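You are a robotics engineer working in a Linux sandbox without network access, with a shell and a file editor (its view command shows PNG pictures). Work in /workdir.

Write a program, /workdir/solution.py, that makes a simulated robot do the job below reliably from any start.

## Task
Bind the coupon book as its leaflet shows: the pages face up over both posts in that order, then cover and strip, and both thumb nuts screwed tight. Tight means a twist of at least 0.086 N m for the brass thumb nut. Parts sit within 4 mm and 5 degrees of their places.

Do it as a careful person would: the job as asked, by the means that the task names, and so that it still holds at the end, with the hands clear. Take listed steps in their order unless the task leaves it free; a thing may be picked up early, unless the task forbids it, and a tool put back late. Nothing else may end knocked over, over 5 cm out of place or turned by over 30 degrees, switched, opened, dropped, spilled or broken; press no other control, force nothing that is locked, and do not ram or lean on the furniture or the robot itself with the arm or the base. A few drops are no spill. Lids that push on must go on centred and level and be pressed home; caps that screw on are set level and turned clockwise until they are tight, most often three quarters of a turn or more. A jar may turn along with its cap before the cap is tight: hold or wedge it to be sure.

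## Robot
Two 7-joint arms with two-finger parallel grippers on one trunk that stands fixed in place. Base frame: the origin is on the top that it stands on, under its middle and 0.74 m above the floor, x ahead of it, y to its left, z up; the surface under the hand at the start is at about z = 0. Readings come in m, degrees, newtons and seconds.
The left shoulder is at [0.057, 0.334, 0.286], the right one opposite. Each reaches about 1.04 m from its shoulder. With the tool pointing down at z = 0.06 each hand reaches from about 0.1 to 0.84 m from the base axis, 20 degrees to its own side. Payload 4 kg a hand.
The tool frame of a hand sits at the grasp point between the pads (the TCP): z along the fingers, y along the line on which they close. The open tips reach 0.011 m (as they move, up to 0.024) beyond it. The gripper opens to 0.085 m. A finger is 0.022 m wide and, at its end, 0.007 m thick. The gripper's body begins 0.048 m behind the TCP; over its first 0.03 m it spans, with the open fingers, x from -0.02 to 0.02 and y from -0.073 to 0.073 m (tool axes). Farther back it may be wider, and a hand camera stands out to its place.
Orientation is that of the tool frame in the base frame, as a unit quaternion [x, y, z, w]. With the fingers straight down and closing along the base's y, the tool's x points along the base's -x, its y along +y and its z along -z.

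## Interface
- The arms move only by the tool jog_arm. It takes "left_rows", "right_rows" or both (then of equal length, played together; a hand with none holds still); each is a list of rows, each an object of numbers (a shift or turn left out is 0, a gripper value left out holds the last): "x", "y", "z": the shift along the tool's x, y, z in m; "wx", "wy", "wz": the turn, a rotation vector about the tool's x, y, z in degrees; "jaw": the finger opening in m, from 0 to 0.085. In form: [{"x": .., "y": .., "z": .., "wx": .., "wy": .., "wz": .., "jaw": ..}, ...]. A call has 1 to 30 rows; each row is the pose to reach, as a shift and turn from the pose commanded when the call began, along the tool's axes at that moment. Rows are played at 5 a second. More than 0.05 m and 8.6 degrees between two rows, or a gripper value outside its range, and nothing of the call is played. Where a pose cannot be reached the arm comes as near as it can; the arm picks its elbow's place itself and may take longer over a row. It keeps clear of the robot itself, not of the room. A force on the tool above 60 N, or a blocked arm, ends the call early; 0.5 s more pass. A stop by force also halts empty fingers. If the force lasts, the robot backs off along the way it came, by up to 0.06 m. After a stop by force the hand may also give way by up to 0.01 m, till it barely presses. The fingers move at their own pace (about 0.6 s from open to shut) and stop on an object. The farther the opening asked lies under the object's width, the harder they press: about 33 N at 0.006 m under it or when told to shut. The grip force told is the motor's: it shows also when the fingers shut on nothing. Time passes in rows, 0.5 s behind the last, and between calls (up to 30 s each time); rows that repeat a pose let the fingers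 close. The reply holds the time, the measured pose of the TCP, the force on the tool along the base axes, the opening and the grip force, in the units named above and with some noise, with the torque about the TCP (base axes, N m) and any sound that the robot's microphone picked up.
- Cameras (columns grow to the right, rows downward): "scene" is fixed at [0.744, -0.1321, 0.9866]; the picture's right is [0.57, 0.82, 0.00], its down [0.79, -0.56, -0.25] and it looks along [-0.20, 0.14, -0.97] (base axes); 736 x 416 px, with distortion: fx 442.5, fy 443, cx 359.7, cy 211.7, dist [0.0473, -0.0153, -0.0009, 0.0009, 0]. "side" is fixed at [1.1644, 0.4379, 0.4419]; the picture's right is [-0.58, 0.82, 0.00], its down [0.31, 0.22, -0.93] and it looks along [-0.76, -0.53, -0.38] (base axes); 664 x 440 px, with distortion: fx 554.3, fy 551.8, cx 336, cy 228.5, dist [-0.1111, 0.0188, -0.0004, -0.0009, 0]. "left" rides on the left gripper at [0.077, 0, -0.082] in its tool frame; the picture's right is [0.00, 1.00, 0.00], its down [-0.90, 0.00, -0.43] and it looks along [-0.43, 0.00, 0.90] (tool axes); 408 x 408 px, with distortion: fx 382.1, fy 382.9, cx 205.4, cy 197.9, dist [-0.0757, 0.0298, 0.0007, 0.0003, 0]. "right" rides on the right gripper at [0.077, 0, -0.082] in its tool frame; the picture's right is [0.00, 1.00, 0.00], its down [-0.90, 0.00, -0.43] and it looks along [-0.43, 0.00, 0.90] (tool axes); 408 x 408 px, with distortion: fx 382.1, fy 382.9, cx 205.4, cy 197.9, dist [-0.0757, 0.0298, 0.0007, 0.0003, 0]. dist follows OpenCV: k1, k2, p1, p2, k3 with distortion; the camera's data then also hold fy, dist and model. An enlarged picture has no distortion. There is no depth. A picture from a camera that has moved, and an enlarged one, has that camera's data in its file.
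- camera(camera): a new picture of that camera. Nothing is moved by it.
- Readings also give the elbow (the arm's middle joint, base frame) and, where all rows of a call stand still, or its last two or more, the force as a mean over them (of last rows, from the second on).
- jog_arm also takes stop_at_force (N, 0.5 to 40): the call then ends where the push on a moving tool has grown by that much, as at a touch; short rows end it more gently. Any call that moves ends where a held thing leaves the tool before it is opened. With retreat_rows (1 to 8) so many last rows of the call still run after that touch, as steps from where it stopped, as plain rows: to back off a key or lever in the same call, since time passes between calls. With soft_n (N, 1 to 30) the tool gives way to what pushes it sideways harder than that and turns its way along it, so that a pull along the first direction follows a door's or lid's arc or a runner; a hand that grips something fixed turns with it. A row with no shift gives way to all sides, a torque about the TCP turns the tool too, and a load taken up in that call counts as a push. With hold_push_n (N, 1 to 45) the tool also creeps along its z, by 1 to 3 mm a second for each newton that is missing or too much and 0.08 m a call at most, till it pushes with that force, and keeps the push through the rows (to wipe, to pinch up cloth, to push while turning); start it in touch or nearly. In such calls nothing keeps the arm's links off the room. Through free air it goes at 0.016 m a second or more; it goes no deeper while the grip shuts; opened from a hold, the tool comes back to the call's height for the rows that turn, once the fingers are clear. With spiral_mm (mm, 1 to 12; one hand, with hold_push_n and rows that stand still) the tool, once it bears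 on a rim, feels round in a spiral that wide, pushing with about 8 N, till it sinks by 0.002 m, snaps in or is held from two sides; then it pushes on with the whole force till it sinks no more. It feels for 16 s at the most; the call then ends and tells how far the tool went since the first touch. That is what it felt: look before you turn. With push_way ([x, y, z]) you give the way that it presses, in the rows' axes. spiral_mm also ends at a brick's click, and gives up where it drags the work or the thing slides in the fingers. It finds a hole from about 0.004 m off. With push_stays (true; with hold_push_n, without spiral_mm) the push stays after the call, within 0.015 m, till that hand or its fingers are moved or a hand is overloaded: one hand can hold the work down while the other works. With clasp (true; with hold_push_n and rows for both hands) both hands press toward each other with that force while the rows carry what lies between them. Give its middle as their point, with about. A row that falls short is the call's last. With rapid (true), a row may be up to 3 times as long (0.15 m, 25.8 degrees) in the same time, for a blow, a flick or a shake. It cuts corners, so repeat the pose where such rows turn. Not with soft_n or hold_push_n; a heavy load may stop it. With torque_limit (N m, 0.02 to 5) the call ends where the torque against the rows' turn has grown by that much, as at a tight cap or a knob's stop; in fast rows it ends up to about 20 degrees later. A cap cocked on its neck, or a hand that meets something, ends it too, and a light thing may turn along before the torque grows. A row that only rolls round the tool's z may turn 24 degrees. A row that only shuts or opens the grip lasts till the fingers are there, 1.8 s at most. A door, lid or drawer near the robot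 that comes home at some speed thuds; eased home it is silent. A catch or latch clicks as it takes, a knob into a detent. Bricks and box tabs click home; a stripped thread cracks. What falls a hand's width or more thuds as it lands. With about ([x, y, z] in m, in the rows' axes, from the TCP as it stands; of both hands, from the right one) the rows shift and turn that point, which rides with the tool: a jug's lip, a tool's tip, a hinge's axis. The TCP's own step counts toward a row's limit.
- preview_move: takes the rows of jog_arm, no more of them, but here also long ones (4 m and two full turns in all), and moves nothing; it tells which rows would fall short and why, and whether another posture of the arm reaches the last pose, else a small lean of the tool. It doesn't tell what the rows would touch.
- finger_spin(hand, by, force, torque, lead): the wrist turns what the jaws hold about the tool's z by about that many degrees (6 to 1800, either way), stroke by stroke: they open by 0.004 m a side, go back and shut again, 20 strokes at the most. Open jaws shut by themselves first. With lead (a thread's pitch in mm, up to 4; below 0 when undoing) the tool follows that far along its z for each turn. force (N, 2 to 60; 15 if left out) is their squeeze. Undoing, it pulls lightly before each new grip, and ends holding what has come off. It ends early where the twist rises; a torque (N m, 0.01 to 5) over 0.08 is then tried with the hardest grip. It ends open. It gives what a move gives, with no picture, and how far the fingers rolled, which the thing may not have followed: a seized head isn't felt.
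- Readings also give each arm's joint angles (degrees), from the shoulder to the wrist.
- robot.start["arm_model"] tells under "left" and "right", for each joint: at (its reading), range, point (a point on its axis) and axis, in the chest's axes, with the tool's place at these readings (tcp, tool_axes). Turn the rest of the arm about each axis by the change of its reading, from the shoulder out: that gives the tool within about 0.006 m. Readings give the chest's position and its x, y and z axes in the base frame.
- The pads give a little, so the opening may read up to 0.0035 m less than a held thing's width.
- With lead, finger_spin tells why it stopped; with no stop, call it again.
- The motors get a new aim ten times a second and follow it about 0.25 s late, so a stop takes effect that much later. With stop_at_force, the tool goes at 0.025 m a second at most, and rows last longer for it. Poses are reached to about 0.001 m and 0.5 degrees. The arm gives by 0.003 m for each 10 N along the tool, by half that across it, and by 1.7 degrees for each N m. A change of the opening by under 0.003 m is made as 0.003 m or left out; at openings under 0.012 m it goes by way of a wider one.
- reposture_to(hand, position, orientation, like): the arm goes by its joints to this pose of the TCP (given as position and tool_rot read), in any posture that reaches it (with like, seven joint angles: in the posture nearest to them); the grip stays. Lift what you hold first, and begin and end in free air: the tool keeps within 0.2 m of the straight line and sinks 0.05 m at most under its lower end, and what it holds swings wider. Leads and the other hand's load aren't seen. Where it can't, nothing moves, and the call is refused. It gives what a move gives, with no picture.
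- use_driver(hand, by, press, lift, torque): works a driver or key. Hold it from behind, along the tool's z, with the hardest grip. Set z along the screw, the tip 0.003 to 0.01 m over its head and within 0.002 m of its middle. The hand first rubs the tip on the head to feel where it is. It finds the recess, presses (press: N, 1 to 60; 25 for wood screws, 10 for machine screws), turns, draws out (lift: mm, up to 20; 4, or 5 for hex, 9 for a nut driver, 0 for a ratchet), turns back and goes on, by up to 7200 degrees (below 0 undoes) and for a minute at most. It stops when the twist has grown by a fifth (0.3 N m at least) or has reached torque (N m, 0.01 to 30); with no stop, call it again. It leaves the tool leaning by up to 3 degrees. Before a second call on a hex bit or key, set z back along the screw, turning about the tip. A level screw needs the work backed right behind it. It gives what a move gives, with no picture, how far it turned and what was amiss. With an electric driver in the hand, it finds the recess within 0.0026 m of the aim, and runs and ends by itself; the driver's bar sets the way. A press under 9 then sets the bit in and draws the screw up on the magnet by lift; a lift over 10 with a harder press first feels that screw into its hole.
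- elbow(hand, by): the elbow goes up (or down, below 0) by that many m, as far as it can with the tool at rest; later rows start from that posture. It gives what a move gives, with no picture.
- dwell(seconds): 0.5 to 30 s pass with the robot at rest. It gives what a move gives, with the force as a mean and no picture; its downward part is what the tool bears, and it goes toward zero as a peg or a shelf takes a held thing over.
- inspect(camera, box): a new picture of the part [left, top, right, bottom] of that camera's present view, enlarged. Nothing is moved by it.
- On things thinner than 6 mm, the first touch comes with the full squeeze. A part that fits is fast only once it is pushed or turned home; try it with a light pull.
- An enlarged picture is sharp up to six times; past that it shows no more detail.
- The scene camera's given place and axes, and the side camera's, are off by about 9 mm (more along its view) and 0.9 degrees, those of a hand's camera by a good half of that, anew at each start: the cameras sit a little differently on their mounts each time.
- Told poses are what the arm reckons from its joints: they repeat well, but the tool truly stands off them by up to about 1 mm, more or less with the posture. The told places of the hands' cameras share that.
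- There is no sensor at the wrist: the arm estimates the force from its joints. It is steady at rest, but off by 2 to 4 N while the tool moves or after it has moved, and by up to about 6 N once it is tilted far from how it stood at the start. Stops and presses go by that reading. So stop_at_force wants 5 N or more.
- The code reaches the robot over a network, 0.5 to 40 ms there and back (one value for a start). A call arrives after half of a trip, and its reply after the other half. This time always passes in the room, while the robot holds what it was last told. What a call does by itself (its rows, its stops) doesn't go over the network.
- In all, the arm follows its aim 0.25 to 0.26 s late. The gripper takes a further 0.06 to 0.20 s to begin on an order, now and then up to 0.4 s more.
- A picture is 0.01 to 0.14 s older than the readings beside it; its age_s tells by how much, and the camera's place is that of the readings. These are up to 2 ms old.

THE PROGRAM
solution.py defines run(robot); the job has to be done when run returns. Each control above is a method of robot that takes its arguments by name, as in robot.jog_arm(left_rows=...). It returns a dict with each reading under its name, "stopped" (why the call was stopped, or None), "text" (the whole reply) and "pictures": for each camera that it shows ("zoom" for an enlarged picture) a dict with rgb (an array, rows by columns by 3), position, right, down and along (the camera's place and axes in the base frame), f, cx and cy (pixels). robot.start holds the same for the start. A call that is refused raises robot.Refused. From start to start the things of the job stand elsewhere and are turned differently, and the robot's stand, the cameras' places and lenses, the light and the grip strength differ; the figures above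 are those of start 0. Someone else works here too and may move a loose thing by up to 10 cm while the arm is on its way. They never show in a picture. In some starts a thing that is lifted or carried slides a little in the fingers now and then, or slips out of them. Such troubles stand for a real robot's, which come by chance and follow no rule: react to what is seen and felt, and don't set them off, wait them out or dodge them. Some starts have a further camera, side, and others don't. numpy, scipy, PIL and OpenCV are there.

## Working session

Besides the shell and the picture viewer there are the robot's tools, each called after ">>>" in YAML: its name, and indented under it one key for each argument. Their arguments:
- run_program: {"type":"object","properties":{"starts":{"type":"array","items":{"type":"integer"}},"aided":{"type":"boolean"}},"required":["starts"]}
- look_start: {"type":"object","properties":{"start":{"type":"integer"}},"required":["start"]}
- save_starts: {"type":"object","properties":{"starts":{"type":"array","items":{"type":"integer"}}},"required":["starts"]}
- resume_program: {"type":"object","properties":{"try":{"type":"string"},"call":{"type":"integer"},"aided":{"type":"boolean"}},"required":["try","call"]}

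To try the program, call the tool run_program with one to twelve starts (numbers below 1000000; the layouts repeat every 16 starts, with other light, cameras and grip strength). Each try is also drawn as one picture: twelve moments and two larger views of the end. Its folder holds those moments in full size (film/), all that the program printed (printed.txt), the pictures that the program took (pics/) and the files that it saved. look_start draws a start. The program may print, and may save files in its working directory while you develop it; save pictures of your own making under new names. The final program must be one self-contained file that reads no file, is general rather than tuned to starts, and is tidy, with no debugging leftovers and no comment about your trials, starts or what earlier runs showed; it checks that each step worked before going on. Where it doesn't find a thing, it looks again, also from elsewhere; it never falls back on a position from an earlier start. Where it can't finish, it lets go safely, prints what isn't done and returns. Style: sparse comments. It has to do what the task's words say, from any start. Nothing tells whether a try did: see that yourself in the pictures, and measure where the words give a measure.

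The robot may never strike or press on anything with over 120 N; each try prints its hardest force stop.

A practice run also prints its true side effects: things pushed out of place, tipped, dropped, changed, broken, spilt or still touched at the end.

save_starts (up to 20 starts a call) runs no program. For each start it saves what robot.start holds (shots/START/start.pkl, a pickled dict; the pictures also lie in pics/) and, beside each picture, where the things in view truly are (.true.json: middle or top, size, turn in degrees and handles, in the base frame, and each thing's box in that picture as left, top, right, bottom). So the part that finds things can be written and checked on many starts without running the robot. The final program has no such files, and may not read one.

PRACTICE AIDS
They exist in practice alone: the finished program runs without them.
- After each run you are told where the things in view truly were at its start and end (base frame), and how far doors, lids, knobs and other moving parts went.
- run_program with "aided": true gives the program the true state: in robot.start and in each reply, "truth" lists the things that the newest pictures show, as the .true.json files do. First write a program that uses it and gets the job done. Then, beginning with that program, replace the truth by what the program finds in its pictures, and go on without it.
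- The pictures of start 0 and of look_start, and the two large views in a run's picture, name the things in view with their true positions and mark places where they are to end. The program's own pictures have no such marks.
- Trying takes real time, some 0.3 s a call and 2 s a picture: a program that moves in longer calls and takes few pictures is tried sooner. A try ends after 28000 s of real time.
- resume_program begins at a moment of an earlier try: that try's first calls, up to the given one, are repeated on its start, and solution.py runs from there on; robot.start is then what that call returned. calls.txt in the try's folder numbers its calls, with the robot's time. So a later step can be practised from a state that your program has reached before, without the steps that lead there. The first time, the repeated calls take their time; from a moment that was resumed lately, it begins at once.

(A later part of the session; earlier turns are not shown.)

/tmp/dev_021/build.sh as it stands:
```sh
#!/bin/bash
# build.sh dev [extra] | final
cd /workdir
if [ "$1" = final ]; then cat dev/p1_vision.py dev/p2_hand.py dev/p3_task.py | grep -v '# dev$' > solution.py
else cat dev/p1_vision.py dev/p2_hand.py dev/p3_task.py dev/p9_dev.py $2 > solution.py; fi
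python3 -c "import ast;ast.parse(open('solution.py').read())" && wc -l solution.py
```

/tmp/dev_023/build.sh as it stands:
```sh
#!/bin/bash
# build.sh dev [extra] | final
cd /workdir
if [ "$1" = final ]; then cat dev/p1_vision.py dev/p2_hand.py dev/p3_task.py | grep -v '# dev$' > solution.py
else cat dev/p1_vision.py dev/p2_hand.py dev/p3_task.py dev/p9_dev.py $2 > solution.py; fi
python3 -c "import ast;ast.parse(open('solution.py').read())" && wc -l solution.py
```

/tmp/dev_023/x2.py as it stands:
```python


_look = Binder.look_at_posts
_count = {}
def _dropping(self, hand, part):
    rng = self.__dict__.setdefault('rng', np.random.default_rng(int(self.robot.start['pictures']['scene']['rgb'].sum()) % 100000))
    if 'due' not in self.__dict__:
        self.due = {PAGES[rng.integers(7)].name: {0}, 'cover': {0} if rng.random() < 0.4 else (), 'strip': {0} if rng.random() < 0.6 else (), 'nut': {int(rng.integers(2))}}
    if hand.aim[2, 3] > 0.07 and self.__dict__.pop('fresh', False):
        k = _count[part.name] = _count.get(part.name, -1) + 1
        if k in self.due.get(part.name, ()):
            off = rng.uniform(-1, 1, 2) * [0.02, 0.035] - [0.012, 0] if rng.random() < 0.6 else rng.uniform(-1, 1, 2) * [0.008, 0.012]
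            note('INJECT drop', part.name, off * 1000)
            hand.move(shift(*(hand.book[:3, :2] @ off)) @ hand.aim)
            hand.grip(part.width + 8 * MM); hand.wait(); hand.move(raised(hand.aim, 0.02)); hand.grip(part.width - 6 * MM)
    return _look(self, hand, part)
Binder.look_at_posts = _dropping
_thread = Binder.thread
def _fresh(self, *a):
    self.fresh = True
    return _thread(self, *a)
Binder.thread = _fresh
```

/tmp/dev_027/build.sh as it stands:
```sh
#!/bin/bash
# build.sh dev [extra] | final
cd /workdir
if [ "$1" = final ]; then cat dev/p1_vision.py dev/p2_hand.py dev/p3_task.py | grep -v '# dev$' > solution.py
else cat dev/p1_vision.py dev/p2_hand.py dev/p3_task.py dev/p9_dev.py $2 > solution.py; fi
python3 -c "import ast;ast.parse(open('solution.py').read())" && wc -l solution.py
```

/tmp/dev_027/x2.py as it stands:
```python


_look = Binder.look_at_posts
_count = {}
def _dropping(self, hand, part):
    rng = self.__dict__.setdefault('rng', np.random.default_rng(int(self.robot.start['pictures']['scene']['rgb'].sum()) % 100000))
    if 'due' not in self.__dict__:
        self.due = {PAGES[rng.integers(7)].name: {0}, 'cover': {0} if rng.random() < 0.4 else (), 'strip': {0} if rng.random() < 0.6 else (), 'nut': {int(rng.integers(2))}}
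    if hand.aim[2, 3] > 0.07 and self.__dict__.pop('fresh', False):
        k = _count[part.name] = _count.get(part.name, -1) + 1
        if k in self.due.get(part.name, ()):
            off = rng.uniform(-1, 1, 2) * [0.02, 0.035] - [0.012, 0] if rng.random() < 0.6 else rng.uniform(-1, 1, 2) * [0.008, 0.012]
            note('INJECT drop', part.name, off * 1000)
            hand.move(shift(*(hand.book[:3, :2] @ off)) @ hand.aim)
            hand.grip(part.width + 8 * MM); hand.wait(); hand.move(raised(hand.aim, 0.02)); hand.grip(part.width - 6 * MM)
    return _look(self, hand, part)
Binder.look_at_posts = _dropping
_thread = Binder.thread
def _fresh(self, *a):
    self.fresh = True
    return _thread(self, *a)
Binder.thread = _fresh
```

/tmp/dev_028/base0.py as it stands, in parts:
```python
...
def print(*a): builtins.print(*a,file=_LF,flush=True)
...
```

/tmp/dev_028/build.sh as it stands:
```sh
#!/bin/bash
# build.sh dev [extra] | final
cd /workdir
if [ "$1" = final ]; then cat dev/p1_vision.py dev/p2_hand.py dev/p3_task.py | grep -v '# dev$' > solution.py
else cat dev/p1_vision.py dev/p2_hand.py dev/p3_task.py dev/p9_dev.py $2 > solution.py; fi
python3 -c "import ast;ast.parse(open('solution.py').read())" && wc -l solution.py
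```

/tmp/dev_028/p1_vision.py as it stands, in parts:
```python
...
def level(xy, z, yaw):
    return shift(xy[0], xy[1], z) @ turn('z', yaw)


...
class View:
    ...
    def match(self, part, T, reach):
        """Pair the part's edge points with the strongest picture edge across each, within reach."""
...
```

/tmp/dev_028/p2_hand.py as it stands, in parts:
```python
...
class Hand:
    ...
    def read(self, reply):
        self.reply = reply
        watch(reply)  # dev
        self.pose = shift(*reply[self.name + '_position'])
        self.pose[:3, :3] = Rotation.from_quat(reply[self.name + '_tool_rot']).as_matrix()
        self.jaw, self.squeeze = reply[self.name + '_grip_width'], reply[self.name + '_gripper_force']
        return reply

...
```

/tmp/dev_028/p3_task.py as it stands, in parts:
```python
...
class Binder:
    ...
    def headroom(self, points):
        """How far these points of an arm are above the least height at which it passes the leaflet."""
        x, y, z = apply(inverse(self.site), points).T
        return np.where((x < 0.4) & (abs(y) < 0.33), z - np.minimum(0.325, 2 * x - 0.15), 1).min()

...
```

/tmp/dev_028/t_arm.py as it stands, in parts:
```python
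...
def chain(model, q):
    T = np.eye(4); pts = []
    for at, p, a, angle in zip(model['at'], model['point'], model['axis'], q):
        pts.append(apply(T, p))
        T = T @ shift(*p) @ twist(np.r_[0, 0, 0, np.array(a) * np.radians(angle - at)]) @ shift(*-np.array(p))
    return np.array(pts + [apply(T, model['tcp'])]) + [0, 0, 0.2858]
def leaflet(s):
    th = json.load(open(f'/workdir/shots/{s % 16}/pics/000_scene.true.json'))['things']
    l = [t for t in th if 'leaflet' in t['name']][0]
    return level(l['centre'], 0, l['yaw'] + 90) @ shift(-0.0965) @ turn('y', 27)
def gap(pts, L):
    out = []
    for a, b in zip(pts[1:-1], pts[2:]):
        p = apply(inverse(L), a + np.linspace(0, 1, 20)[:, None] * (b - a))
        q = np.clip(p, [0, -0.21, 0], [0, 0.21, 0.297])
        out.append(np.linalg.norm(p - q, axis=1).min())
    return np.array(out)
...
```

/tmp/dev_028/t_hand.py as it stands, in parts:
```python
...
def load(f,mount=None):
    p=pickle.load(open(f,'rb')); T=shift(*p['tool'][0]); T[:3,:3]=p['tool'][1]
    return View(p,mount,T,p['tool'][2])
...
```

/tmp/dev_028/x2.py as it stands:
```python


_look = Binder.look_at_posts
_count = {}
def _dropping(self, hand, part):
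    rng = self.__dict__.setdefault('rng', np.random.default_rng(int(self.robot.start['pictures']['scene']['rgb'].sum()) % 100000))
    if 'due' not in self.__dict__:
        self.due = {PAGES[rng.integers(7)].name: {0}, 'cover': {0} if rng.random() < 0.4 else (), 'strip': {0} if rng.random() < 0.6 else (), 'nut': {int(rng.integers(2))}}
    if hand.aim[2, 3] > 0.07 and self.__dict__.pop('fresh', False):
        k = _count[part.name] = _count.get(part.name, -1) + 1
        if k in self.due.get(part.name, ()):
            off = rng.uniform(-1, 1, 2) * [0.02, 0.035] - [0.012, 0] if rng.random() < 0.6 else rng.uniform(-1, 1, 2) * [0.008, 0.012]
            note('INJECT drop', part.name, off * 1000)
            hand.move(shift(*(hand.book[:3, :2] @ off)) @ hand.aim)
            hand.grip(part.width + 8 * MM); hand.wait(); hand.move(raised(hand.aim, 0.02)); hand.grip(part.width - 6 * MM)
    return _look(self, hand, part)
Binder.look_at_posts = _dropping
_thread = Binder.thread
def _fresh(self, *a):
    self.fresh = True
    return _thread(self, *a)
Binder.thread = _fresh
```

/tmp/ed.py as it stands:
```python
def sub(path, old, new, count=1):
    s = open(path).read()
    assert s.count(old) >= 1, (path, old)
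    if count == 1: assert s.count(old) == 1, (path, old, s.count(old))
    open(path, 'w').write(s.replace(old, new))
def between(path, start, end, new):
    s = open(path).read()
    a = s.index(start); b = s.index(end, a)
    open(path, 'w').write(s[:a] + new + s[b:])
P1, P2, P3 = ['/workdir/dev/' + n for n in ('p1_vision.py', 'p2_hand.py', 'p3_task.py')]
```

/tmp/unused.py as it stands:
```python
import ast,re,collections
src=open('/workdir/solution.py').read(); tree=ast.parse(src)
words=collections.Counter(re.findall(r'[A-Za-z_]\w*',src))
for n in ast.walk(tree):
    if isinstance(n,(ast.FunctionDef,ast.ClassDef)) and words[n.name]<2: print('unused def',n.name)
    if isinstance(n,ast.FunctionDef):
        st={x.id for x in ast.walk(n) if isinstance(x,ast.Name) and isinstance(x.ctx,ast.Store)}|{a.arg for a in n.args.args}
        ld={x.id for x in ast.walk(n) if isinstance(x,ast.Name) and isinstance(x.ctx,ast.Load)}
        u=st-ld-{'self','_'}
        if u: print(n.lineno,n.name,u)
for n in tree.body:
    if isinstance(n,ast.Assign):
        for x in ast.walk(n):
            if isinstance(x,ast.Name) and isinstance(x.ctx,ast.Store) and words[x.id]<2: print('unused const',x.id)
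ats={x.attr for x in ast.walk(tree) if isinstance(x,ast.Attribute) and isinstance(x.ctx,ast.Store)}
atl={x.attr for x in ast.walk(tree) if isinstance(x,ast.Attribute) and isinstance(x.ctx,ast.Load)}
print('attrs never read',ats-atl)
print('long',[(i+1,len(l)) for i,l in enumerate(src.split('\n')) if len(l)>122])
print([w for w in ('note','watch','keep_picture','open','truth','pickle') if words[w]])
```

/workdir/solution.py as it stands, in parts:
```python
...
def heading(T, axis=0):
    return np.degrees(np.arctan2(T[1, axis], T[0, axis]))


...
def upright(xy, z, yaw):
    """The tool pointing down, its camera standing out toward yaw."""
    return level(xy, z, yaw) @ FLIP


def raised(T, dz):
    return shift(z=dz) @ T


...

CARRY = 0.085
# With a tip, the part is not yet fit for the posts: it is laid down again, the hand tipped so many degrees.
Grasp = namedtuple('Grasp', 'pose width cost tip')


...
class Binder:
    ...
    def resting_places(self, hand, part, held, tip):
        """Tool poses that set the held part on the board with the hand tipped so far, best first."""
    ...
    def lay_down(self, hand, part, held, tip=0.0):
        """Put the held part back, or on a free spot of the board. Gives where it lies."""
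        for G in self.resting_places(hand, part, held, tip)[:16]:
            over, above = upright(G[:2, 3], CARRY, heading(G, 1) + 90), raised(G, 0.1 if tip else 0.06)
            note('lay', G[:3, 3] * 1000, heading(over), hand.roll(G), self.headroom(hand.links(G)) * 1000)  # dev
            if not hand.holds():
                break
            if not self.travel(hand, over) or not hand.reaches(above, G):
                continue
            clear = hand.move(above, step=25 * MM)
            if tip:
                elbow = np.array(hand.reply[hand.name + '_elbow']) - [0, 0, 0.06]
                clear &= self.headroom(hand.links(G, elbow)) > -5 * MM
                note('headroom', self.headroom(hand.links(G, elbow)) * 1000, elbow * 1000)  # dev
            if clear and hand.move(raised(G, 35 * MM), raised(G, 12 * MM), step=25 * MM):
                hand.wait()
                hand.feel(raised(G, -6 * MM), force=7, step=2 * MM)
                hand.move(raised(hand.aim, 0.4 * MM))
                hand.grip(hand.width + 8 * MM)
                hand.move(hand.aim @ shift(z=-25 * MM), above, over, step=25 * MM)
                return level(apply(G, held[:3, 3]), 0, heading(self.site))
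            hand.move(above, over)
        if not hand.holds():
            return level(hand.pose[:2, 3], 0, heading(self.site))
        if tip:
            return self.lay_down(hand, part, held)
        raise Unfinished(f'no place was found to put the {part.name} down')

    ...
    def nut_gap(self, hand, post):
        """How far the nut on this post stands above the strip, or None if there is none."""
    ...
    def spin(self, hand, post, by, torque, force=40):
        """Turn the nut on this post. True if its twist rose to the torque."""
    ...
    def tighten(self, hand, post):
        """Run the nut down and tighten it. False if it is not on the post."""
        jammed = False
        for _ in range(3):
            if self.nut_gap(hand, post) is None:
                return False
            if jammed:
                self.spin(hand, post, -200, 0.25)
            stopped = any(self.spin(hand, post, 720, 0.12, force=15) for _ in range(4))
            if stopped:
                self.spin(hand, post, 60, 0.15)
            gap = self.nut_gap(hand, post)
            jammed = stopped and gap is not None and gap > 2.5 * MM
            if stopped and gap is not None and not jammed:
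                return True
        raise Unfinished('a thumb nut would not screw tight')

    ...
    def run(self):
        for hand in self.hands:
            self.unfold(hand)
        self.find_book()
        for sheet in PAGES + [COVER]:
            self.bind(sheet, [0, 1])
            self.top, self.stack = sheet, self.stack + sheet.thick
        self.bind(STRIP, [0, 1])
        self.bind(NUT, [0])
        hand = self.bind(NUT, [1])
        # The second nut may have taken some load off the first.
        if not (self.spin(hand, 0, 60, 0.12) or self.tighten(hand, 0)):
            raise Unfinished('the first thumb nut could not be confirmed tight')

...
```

```bash
cd /workdir; cat > dev/t_guard.py <<'E'
exec(open('/workdir/dev/t_arm.py').read().split("if __name__")[0])
for log in sorted(sum((glob.glob(f'/workdir/runs/{r}*/log.txt') for r in sys.argv[1:]), [])):
    s = int(log.split('start')[1].split('/')[0]); st = pickle.load(open(f'/workdir/shots/{s % 16}/start.pkl', 'rb')); L = leaflet(s)
    th = json.load(open(f'/workdir/shots/{s % 16}/pics/000_scene.true.json'))['things']
    t = [t for t in th if 'back' in t['name']][0]
    class R: start = st
    b = Binder(R); b.site = level(t['centre'], 0.0105, t['yaw'] + 90)
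    n = 0
    for line in open(log):
        if line.startswith('lay'): n = 7; out = [log.split('/')[-2] + ' ' + line.strip()]; worst = 999
        if line.startswith('headroom'): out.append('      ' + line.strip()); worst = 0
        m = re.match(r'\s+move (\w+) \[([^\]]*)\].* q \[([^\]]*)\] (\S+)', line)
        if m and n:
            n -= 1
            q = np.array(m.group(3).split(), float); P = chain(st['arm_model'][m.group(1)], q)
            pts = np.vstack([np.linspace(P[1], P[3], 11)[4:], np.linspace(P[3], P[5], 10)])
            g = gap(P, L)[:4].min() * 1000; worst = min(worst, g)
            out.append(f'      {m.group(1)} {m.group(2)} gap {g:.0f} head {b.headroom(pts) * 1000:.0f} elbow {P[3] * 1000} {q}')
            if n == 0 and worst < 110: print('\n'.join(out))
E
python3 dev/t_guard.py 026 027 029 | cut -c1-190
```

```text
026_start64 lay 1.31 [555.33 -38.89  32.38] 45.208 97.986
      left 555.33 -38.89  85.   gap 74 head -7 elbow [461.35 263.05 393.66] [  11.   76.  -82.   62. -106.  -89.   63.]
      left 555.33 -38.89  44.38 gap 53 head -19 elbow [347.1   32.07 362.7 ] [  47.   80.  -38.   56.  -90. -103.   40.]
      left 555.33 -38.89  26.38 gap 47 head -25 elbow [343.49  25.3  348.21] [  48.   82.  -38.   55.  -89. -102.   40.]
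      left 555.33 -38.89  26.78 gap 47 head -25 elbow [343.49  25.3  348.21] [  48.   82.  -38.   55.  -89. -102.   40.]
      left 555.33 -38.89  85.   gap 94 head 10 elbow [446.75 257.59 435.29] [  12.   70.  -70.   62. -117.  -82.   65.]
      left 581.57 -44.28 119.97 gap 107 head 23 elbow [426.71 233.5  468.43] [  16.   65.  -57.   54. -130.  -81.  -15.]
      left 565.6  -44.41  85.   gap 99 head 15 elbow [437.09 238.05 448.59] [  15.   68.  -62.   59. -124.  -79.   20.]
026_start64 lay 1.309 [555.19 -39.04  32.38] 45.208 97.967
      left 555.19 -39.04  85.   gap 71 head -9 elbow [463.15 262.81 386.56] [  11.   77.  -83.   62. -105.  -90.   62.]
      left 555.19 -39.04  44.38 gap 53 head -19 elbow [341.78  27.   362.52] [  48.   80.  -36.   56.  -92. -101.   40.]
      left 555.19 -39.04  26.38 gap 50 head -22 elbow [342.6  26.  355.2] [  48.   81.  -35.   56.  -91. -101.   39.]
      left 555.19 -39.04  26.78 gap 50 head -22 elbow [342.6  26.  355.2] [  48.   81.  -35.   56.  -92. -101.   39.]
      left 555.19 -39.04  85.   gap 97 head 13 elbow [442.8  251.14 442.02] [  13.   69.  -67.   62. -119.  -81.   66.]
      left 581.57 -44.28 119.97 gap 112 head 29 elbow [418.65 228.76 481.38] [  17.   63.  -54.   55. -132.  -79.  -15.]
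      left 561.85 -44.41  85.   gap 102 head 18 elbow [434.27 238.51 455.19] [  15.   67.  -59.   60. -126.  -78.   20.]
026_start7 lay 0.373 [530.32  30.98  38.17] -75.384 66.98
      right 530.32  30.98  85.   gap 104 head 21 elbow [ 435.62 -259.26  462.19] [  12.   66.  -64.   68. -122.  -78.   33.]
      right 530.32  30.98  50.17 gap 99 head 7 elbow [ 455.97 -339.41  428.43] [   0.   71.  -69.   78. -123.  -63.   37.]
      right 530.32  30.98  32.17 gap 94 head 5 elbow [ 458.51 -332.35  421.46] [   1.   72.  -68.   78. -122.  -61.   36.]
      right 530.4  31.4  37.9 gap 94 head 5 elbow [ 458.51 -332.35  421.46] [   1.   72.  -68.   78. -122.  -61.   36.]
      right 530.32  30.98  85.   gap 104 head 21 elbow [ 435.62 -259.26  462.19] [  12.   66.  -64.   70. -123.  -76.   33.]
      right 547.56  50.69 120.   gap 114 head 34 elbow [ 410.14 -224.6   494.32] [  18.   61.  -54.   60. -134.  -78.  -19.]
      right 539.73  35.18  85.   gap 116 head 36 elbow [ 406.69 -225.01  500.17] [  18.   60.  -46.   67. -139.  -69.  -58.]
026_start7 lay 1.092 [498.86  64.45  32.38] -45.384 92.572
      right 498.86  64.45  85.   gap 96 head 16 elbow [ 437.18 -238.67  448.96] [  15.   68.  -69.   70. -118.  -79.   56.]
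      right 498.86  64.45  44.38 gap 55 head -16 elbow [307.63  -0.13 369.58] [  54.   79.  -34.   57.  -98. -103.   37.]
      right 498.86  64.45  26.38 gap 52 head -19 elbow [308.41   1.05 362.28] [  54.   80.  -33.   56.  -98. -103.   36.]
      right 499.1  65.8  36.8 gap 52 head -19 elbow [308.41   1.05 362.28] [  54.   80.  -33.   56.  -98. -103.   37.]
      right 498.86  64.45  85.   gap 106 head 26 elbow [ 421.89 -228.26  475.23] [  17.   64.  -60.   70. -126.  -75.   60.]
      right  389.63 -352.6   366.87 gap 185 head 340 elbow [  84.9  -361.79  704.76] [ -42.    6.  -42.   91. -176.  -85.   -4.]
      right  360. -470.  380. gap 185 head 353 elbow [  68.52 -369.09  704.81] [ -67.    6.  -48.   89. -175.  -87.   -0.]
026_start70 lay 1.056 [523.93 -42.16  37.77] 44.94 96.206
      left 523.93 -42.16  85.   gap 103 head 16 elbow [441.41 258.52 448.83] [  12.   68.  -68.   69. -119.  -78.   61.]
      left 523.93 -42.16  49.77 gap 97 head 10 elbow [446.73 257.18 435.11] [  12.   70.  -66.   71. -117.  -75.   60.]
      left 523.93 -42.16  31.77 gap 93 head 7 elbow [449.21 256.55 428.18] [  12.   71.  -65.   71. -117.  -74.   60.]
      left 524.6 -42.1  37.6 gap 93 head 7 elbow [449.21 256.55 428.18] [  12.   71.  -65.   71. -117.  -74.   60.]
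      left 523.93 -42.16  85.   gap 106 head 18 elbow [437.27 252.42 455.54] [  13.   67.  -67.   69. -120.  -78.   61.]
      left 390.02 352.14 366.87 gap 192 head 340 elbow [ 75.25 374.01 704.11] [ -60.    7.  -62.   92. -174.  -85.   -6.]
      left 360. 470. 380. gap 192 head 353 elbow [ 59.01 369.51 704.83] [ -79.    6.  -59.   90. -175.  -87.    0.]
026_start70 lay 0.772 [ 285.72 -216.38   32.44] -75.06 77.724
      right  285.72 -216.38   85.   gap 385 head 663 elbow [ 357.68 -487.73  538.27] [ -26.   54.  -86.  138. -113.  -62.    0.]
      right  285.72 -216.38   44.44 gap 77 head -17 elbow [378.73 -90.17 420.05] [  38.   72.  -45.  112. -124.  -98.  -23.]
      right  285.72 -216.38   26.44 gap 72 head -28 elbow [382.2  -87.36 405.97] [  38.   74.  -44.  111. -123.  -97.  -24.]
      right  287.  -217.1   30.6 gap 72 head -28 elbow [382.2  -87.36 405.97] [  38.   74.  -44.  111. -123.  -97.  -24.]
      right  285.72 -216.38   85.   gap 386 head 664 elbow [ 349.68 -483.58  549.85] [ -26.   52.  -84.  138. -114.  -60.    2.]
      right  307.83 -250.74  120.   gap 391 head 774 elbow [ 196.87 -412.24  675.26] [ -28.   23.  -58.  134. -148.  -38.  -99.]
      right  291.03 -238.01   85.   gap 391 head 701 elbow [ 218.43 -359.    674.64] [  -8.   23.  -37.  139. -148.  -26. -140.]
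027_start66 lay [505.62 -27.58  32.8 ] -178.052 -40.815 41.882
      left 505.62 -27.58  85.   gap 97 head 48 elbow [389.31 236.64 530.72] [  17.   55.  -43.   76. -141.  -64.  -67.]
      left 505.62 -27.58  92.8  gap 97 head 48 elbow [389.28 236.72 530.79] [  17.   55.  -44.   75. -141.  -64.  -67.]
      left 505.62 -27.58  44.8  gap 95 head 41 elbow [399.41 226.92 512.33] [  18.   58.  -41.   78. -138.  -58.  -69.]
      left 505.62 -27.58  26.8  gap 94 head 38 elbow [403.12 225.71 506.11] [  18.   59.  -41.   78. -138.  -58.  -69.]
      left 506.1 -28.4  34.6 gap 94 head 38 elbow [403.12 225.71 506.11] [  18.   59.  -41.   78. -138.  -58.  -69.]
      left 505.62 -27.58  85.   gap 96 head 46 elbow [391.64 229.6  524.71] [  18.   56.  -43.   75. -141.  -65.  -67.]
      left 469.91  99.17 130.   gap 110 head 75 elbow [343.47 337.48 596.85] [  -0.   43.  -49.   95. -144.  -60.  -60.]
027_start7 lay [ 667.41 -277.45   32.38] 75.129 -110.164 18.852
      right  547.15 -176.74   85.   gap 157 head 67 elbow [ 397.49 -422.91  519.62] [ -14.   57.  -60.   89. -127.  -66.    5.]
      right  666.03 -276.29   85.   gap 151 head 69 elbow [ 403.   -384.36  523.59] [  -8.   56.  -28.   65. -155.  -65. -123.]
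      right  667.41 -277.45   85.   gap 150 head 69 elbow [ 403.95 -378.33  523.51] [  -7.   56.  -27.   65. -155.  -65. -125.]
      right  667.41 -277.45  132.38 gap 185 head 1000 elbow [ 310.21 -667.96  306.81] [ -52.   88.  -83.   76. -153.  -53. -104.]
      headroom 1000.0 [ 312.  -666.1  247. ]
      right  667.41 -277.45   44.38 gap 185 head 1000 elbow [ 315.67 -662.35  248.04] [ -51.   96.  -79.   74. -150.  -51.  -98.]
      right  667.41 -277.45   26.38 gap 185 head 1000 elbow [ 314.68 -661.13  233.43] [ -51.   98.  -79.   73. -150.  -51.  -96.]
      right  668.  -276.4   30.1 gap 185 head 1000 elbow [ 314.68 -661.13  233.43] [ -51.   98.  -79.   73. -150.  -51.  -96.]
029_start132010 lay [550.19 -51.76  32.38] -60.097 90.122 60.247
      right 550.19 -51.76  85.   gap 447 head 791 elbow [ 447.85 -339.68  448.98] [  -0.   68.  -71.   77. -117.  -78.   50.]
      right 550.19 -51.76 132.38 gap 197 head 146 elbow [348.69 -69.33 446.34] [  43.   68.  -30.   64. -106. -105.   38.]
      headroom 60.247 [350.  -71.1 386.9]
      right 550.19 -51.76  44.38 gap 162 head 69 elbow [357.41 -51.33 390.45] [  44.   76.  -28.   61. -105. -101.   33.]
      right 550.19 -51.76  26.38 gap 164 head 74 elbow [363.51 -55.36 383.32] [  43.   77.  -28.   62. -105. -100.   32.]
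      right 551.4 -52.   34.8 gap 157 head 58 elbow [358.68 -50.1  383.32] [  44.   77.  -28.   61. -105. -100.   32.]
      right 550.19 -51.76  85.   gap 447 head 788 elbow [ 417.35 -306.69  506.84] [   5.   59.  -53.   77. -132.  -68.   57.]
      right 575.17 -82.21 120.   gap 447 head 898 elbow [ 365.11 -271.47  569.62] [  12.   48.  -29.   74. -155.  -64.  -89.]
029_start64804 lay [543.95  51.75  38.47] 75.011 74.891 793.89
      left 543.95  51.75  85.   gap 383 head 798 elbow [432.45 332.39 481.92] [   1.   63.  -64.   78. -123.  -73.   37.]
      left 543.95  51.75 138.47 gap 383 head 1000 elbow [427.85 453.3  449.21] [ -17.   68.  -78.   82. -133.  -65.   49.]
      headroom 947.758 [426.1 453.1 393.1]
      left 543.95  51.75  50.47 gap 383 head 953 elbow [444.51 450.48 407.63] [ -16.   74.  -73.   85. -127.  -57.   49.]
      left 543.95  51.75  32.47 gap 383 head 939 elbow [448.36 451.58 393.5 ] [ -16.   76.  -73.   85. -126.  -57.   48.]
      left 543.9  51.5  38.7 gap 383 head 939 elbow [448.36 451.58 393.5 ] [ -16.   76.  -73.   85. -126.  -57.   48.]
      left 543.95  51.75  85.   gap 383 head 798 elbow [432.45 332.39 481.92] [   1.   63.  -64.   78. -123.  -73.   37.]
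      left 561.33  68.36 120.   gap 383 head 870 elbow [376.31 280.8  559.03] [  10.   50.  -35.   75. -151.  -65.  -93.]
029_start98407 lay [509.47  54.12  38.86] -74.71 64.668 42.767
      right 547.99  51.07 120.   gap 109 head 29 elbow [ 418.67 -229.04  481.66] [  17.   63.  -58.   60. -130.  -80.  -19.]
      right 534.11  16.72  85.   gap 119 head 36 elbow [ 413.09 -249.89  500.49] [  14.   60.  -51.   70. -134.  -70.  -60.]
      right 524.97  25.77  85.   gap 105 head 21 elbow [ 436.8  -265.82  462.19] [  11.   66.  -64.   71. -123.  -76.   13.]
      right 521.19   8.88  85.   gap 112 head 26 elbow [ 432.51 -279.91  475.37] [   9.   64.  -63.   75. -124.  -74.   -0.]
      right 524.43  18.97  85.   gap 133 head 55 elbow [ 368.02 -212.18  547.31] [  22.   52.  -29.   73. -154.  -61. -149.]
      right 524.7   19.82  85.   gap 132 head 55 elbow [ 363.83 -201.29  547.08] [  24.   52.  -26.   73. -157.  -60. -160.]
      right 525.62  22.68  85.   gap 110 head 26 elbow [ 430.54 -266.74  475.28] [  11.   64.  -61.   72. -126.  -74.  -12.]
029_start98407 lay [557.58  21.38  38.13] -134.71 9.918 33.294
      right 557.58  21.38  85.   gap 106 head 23 elbow [ 431.28 -252.73  468.48] [  13.   65.  -57.   65. -128.  -75.  -19.]
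      right 557.58  21.38  98.13 gap 110 head 26 elbow [ 429.39 -259.99  475.13] [  12.   64.  -58.   64. -129.  -76.  -18.]
      right 557.58  21.38  50.13 gap 100 head 18 elbow [ 437.27 -251.25  455.08] [  13.   67.  -56.   66. -127.  -71.  -20.]
      right 557.58  21.38  32.13 gap 98 head 15 elbow [ 441.42 -257.24  448.33] [  12.   68.  -56.   66. -125.  -71.  -21.]
      right 558.1  21.5  38.3 gap 98 head 15 elbow [ 441.42 -257.24  448.33] [  12.   68.  -56.   67. -125.  -71.  -21.]
      right 557.58  21.38  85.   gap 107 head 23 elbow [ 432.57 -259.31  468.54] [  12.   65.  -58.   65. -128.  -75.  -20.]
      right 568.85  32.77 120.   gap 108 head 26 elbow [ 426.73 -247.14  475.13] [  14.   64.  -58.   59. -129.  -80.  -17.]
029_start98407 lay [243.75 169.46  33.9 ] 150.29 -99.358 8.62
      right 413.7  78.4  85.  gap 106 head 26 elbow [ 420.14 -222.76  475.58] [  18.   64.  -68.   83. -120.  -74.    9.]
      right  360. -470.  380. gap 184 head 355 elbow [  46.74 -446.75  690.09] [ -91.   17.  -86.   89. -163.  -90.  -15.]
      left 473.66 -20.75 200.   gap 416 head 713 elbow [339.8  257.52 591.81] [  16.   44.  -47.   75. -148.  -74. -109.]
      left 431.29  96.17 120.   gap 411 head 721 elbow [326.93 328.22 611.26] [   2.   40.  -48.  103. -144.  -53. -110.]
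      left 454.91  79.32  85.   gap 408 head 713 elbow [379.03 338.06 560.31] [   0.   50.  -54.   99. -132.  -57.  -78.]
      left 445.77  88.37  85.   gap 403 head 704 elbow [330.31 288.94 605.8 ] [  10.   41.  -34.  102. -150.  -47. -144.]
      left 444.8   75.94  59.45 gap 384 head 661 elbow [413.36 351.17 513.63] [  -2.   58.  -62.  101. -121.  -61.  -37.]
```

```bash
cd /workdir; cat > /tmp/e2.py <<'E'
exec(open('/tmp/ed.py').read())
sub(P3, """        for G in self.resting_places(hand, part, held, tip)[:16]:
            over, above = upright(G[:2, 3], CARRY, heading(G, 1) + 90), raised(G, 0.1 if tip else 0.06)
""", """        rise = 0.06 + 0.04 * abs(tip) / 60
        for G in self.resting_places(hand, part, held, tip)[:16]:
            over, above = upright(G[:2, 3], CARRY, heading(G, 1) + 90), raised(G, rise)
""")
sub(P3, """np.array(hand.reply[hand.name + '_elbow']) - [0, 0, 0.06]""", """np.array(hand.reply[hand.name + '_elbow']) - [0, 0, 0.55 * rise]""")
sub(P3, """        jammed = False
        for _ in range(3):
            if self.nut_gap(hand, post) is None:
""", """        jammed = False
        for torque in PROOF_TORQUES:
            if self.nut_gap(hand, post) is None:
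""")
sub(P3, "self.spin(hand, post, 720, 0.12, force=15)", "self.spin(hand, post, 720, torque, force=15)")
sub(P3, "self.spin(hand, 0, 60, 0.12) or", "self.spin(hand, 0, 60, PROOF_TORQUES[0]) or")
sub(P3, """CARRY = 0.085
""", """CARRY = 0.085
# Tight is 0.086 N m. The lower ones are for fingers that slip before the first is reached.
PROOF_TORQUES = (0.12, 0.105, 0.095)
""")
E
python3 /tmp/e2.py; dev/build.sh final; python3 /tmp/unused.py; rm -rf /tmp/dev_030; cp -r dev /tmp/dev_030; cp solution.py /tmp/final_030.py; sed -n '/def lay_down/,/---- binding/p;/def tighten/,$p' solution.py; python3 -c "
for s in (301212,412333,523454,634575,745687,856794,967908,178024,289136,390242,501350,612469): print(s,s%16,end='; ')"
```

```text
1492 solution.py
203 edges {'eye', 'pixel'}
268 edges {'pixel'}
attrs never read set()
long []
['open']
    def lay_down(self, hand, part, held, tip=0.0):
        """Put the held part back, or on a free spot of the board. Gives where it lies."""
        rise = 0.06 + 0.04 * abs(tip) / 60
        for G in self.resting_places(hand, part, held, tip)[:16]:
            over, above = upright(G[:2, 3], CARRY, heading(G, 1) + 90), raised(G, rise)
            if not hand.holds():
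                break
            if not self.travel(hand, over) or not hand.reaches(above, G):
                continue
            clear = hand.move(above, step=25 * MM)
            if tip:
                elbow = np.array(hand.reply[hand.name + '_elbow']) - [0, 0, 0.55 * rise]
                clear &= self.headroom(hand.links(G, elbow)) > -5 * MM
            if clear and hand.move(raised(G, 35 * MM), raised(G, 12 * MM), step=25 * MM):
                hand.wait()
                hand.feel(raised(G, -6 * MM), force=7, step=2 * MM)
                hand.move(raised(hand.aim, 0.4 * MM))
                hand.grip(hand.width + 8 * MM)
                hand.move(hand.aim @ shift(z=-25 * MM), above, over, step=25 * MM)
                return level(apply(G, held[:3, 3]), 0, heading(self.site))
            hand.move(above, over)
        if not hand.holds():
            return level(hand.pose[:2, 3], 0, heading(self.site))
        if tip:
            return self.lay_down(hand, part, held)
        raise Unfinished(f'no place was found to put the {part.name} down')

    # ---- binding
    def tighten(self, hand, post):
        """Run the nut down and tighten it. False if it is not on the post."""
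        jammed = False
        for torque in PROOF_TORQUES:
            if self.nut_gap(hand, post) is None:
                return False
            if jammed:
                self.spin(hand, post, -200, 0.25)
            stopped = any(self.spin(hand, post, 720, torque, force=15) for _ in range(4))
            if stopped:
                self.spin(hand, post, 60, 0.15)
            gap = self.nut_gap(hand, post)
            jammed = stopped and gap is not None and gap > 2.5 * MM
            if stopped and gap is not None and not jammed:
                return True
        raise Unfinished('a thumb nut would not screw tight')

    def fetch(self, part, near, attempt):
        """Pick the part up lying level, standing it up first if need be. Gives (hand, held, place)."""
        for _ in range(5):
            hand, T = self.find(part, near)
            on_battens = abs(T[2, 3] - BATTEN_TOP - part.thick / 2) < 1.5 * MM and lean(T) < 2
            if part not in SMALL and on_battens and apart(T[:2, 3], self.book[:2, 3]) > 0.07:
                self.homes[part] = T
            grasp, held = self.pick(hand, part, T, attempt)
            if held is None or grasp.tip is None:
                return hand, held, T
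            near = self.lay_down(hand, part, held, grasp.tip)
        return hand, None, near

    def bind(self, part, posts):
        """Put the part on the posts, trying again wherever it has got to. Gives the hand that did it."""
        near, self.book_checked = None, False
        for hand in self.hands:
            hand.misses = 0
        for attempt in range(12):
            hand, held, near = self.fetch(part, near, attempt)
            if held is None:
                hand.misses += 1
                continue
            self.thread(hand, part, held, posts)
            if hand.holds():
                hand.lift(CARRY)
                near = self.lay_down(*self.carried)
            else:
                near = level(apply(hand.pose, held[:3, 3]), 0, heading(self.site))
                if self.tighten(hand, *posts) if part is NUT else self.seated(hand, part):
                    self.to_do.remove(part)
                    return hand
            self.follow_book(hand)
        raise Unfinished(f'the {part.name} would not go over the posts')

    def run(self):
        for hand in self.hands:
            self.unfold(hand)
        self.find_book()
        for sheet in PAGES + [COVER]:
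            self.bind(sheet, [0, 1])
            self.top, self.stack = sheet, self.stack + sheet.thick
        self.bind(STRIP, [0, 1])
        self.bind(NUT, [0])
        hand = self.bind(NUT, [1])
        # The second nut may have taken some load off the first.
        if not (self.spin(hand, 0, 60, PROOF_TORQUES[0]) or self.tighten(hand, 0)):
            raise Unfinished('the first thumb nut could not be confirmed tight')

    def withdraw(self):
        """Put down what is still held, and take both hands away."""
        if self.carried and self.carried[0].holds():
            self.carried[0].lift(CARRY)
            self.lay_down(*self.carried)
        for hand in self.hands if self.site is not None else ():
            self.park(hand)


def run(robot):
    binder = Binder(robot)
    for step in (binder.run, binder.withdraw):
        try:
            step()
        except (Unfinished, robot.Refused) as trouble:
            print('Stopped:', trouble)
    if binder.to_do:
        print('Not bound:', ', '.join(part.name for part in binder.to_do))
301212 12; 412333 13; 523454 14; 634575 15; 745687 7; 856794 10; 967908 4; 178024 8; 289136 0; 390242 2; 501350 6; 612469 5; 
```

```bash
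cd /workdir; dev/build.sh dev dev/x2.py; python3 -c "
for s in (1612,1629,1646,1663,1671,1690,1700,1720,1739,1745,1763,1785): print(s,s%16,end='; ')"
```

```text
1560 solution.py
1612 12; 1629 13; 1646 14; 1663 15; 1671 7; 1690 10; 1700 4; 1720 8; 1739 11; 1745 1; 1763 3; 1785 9; 
```

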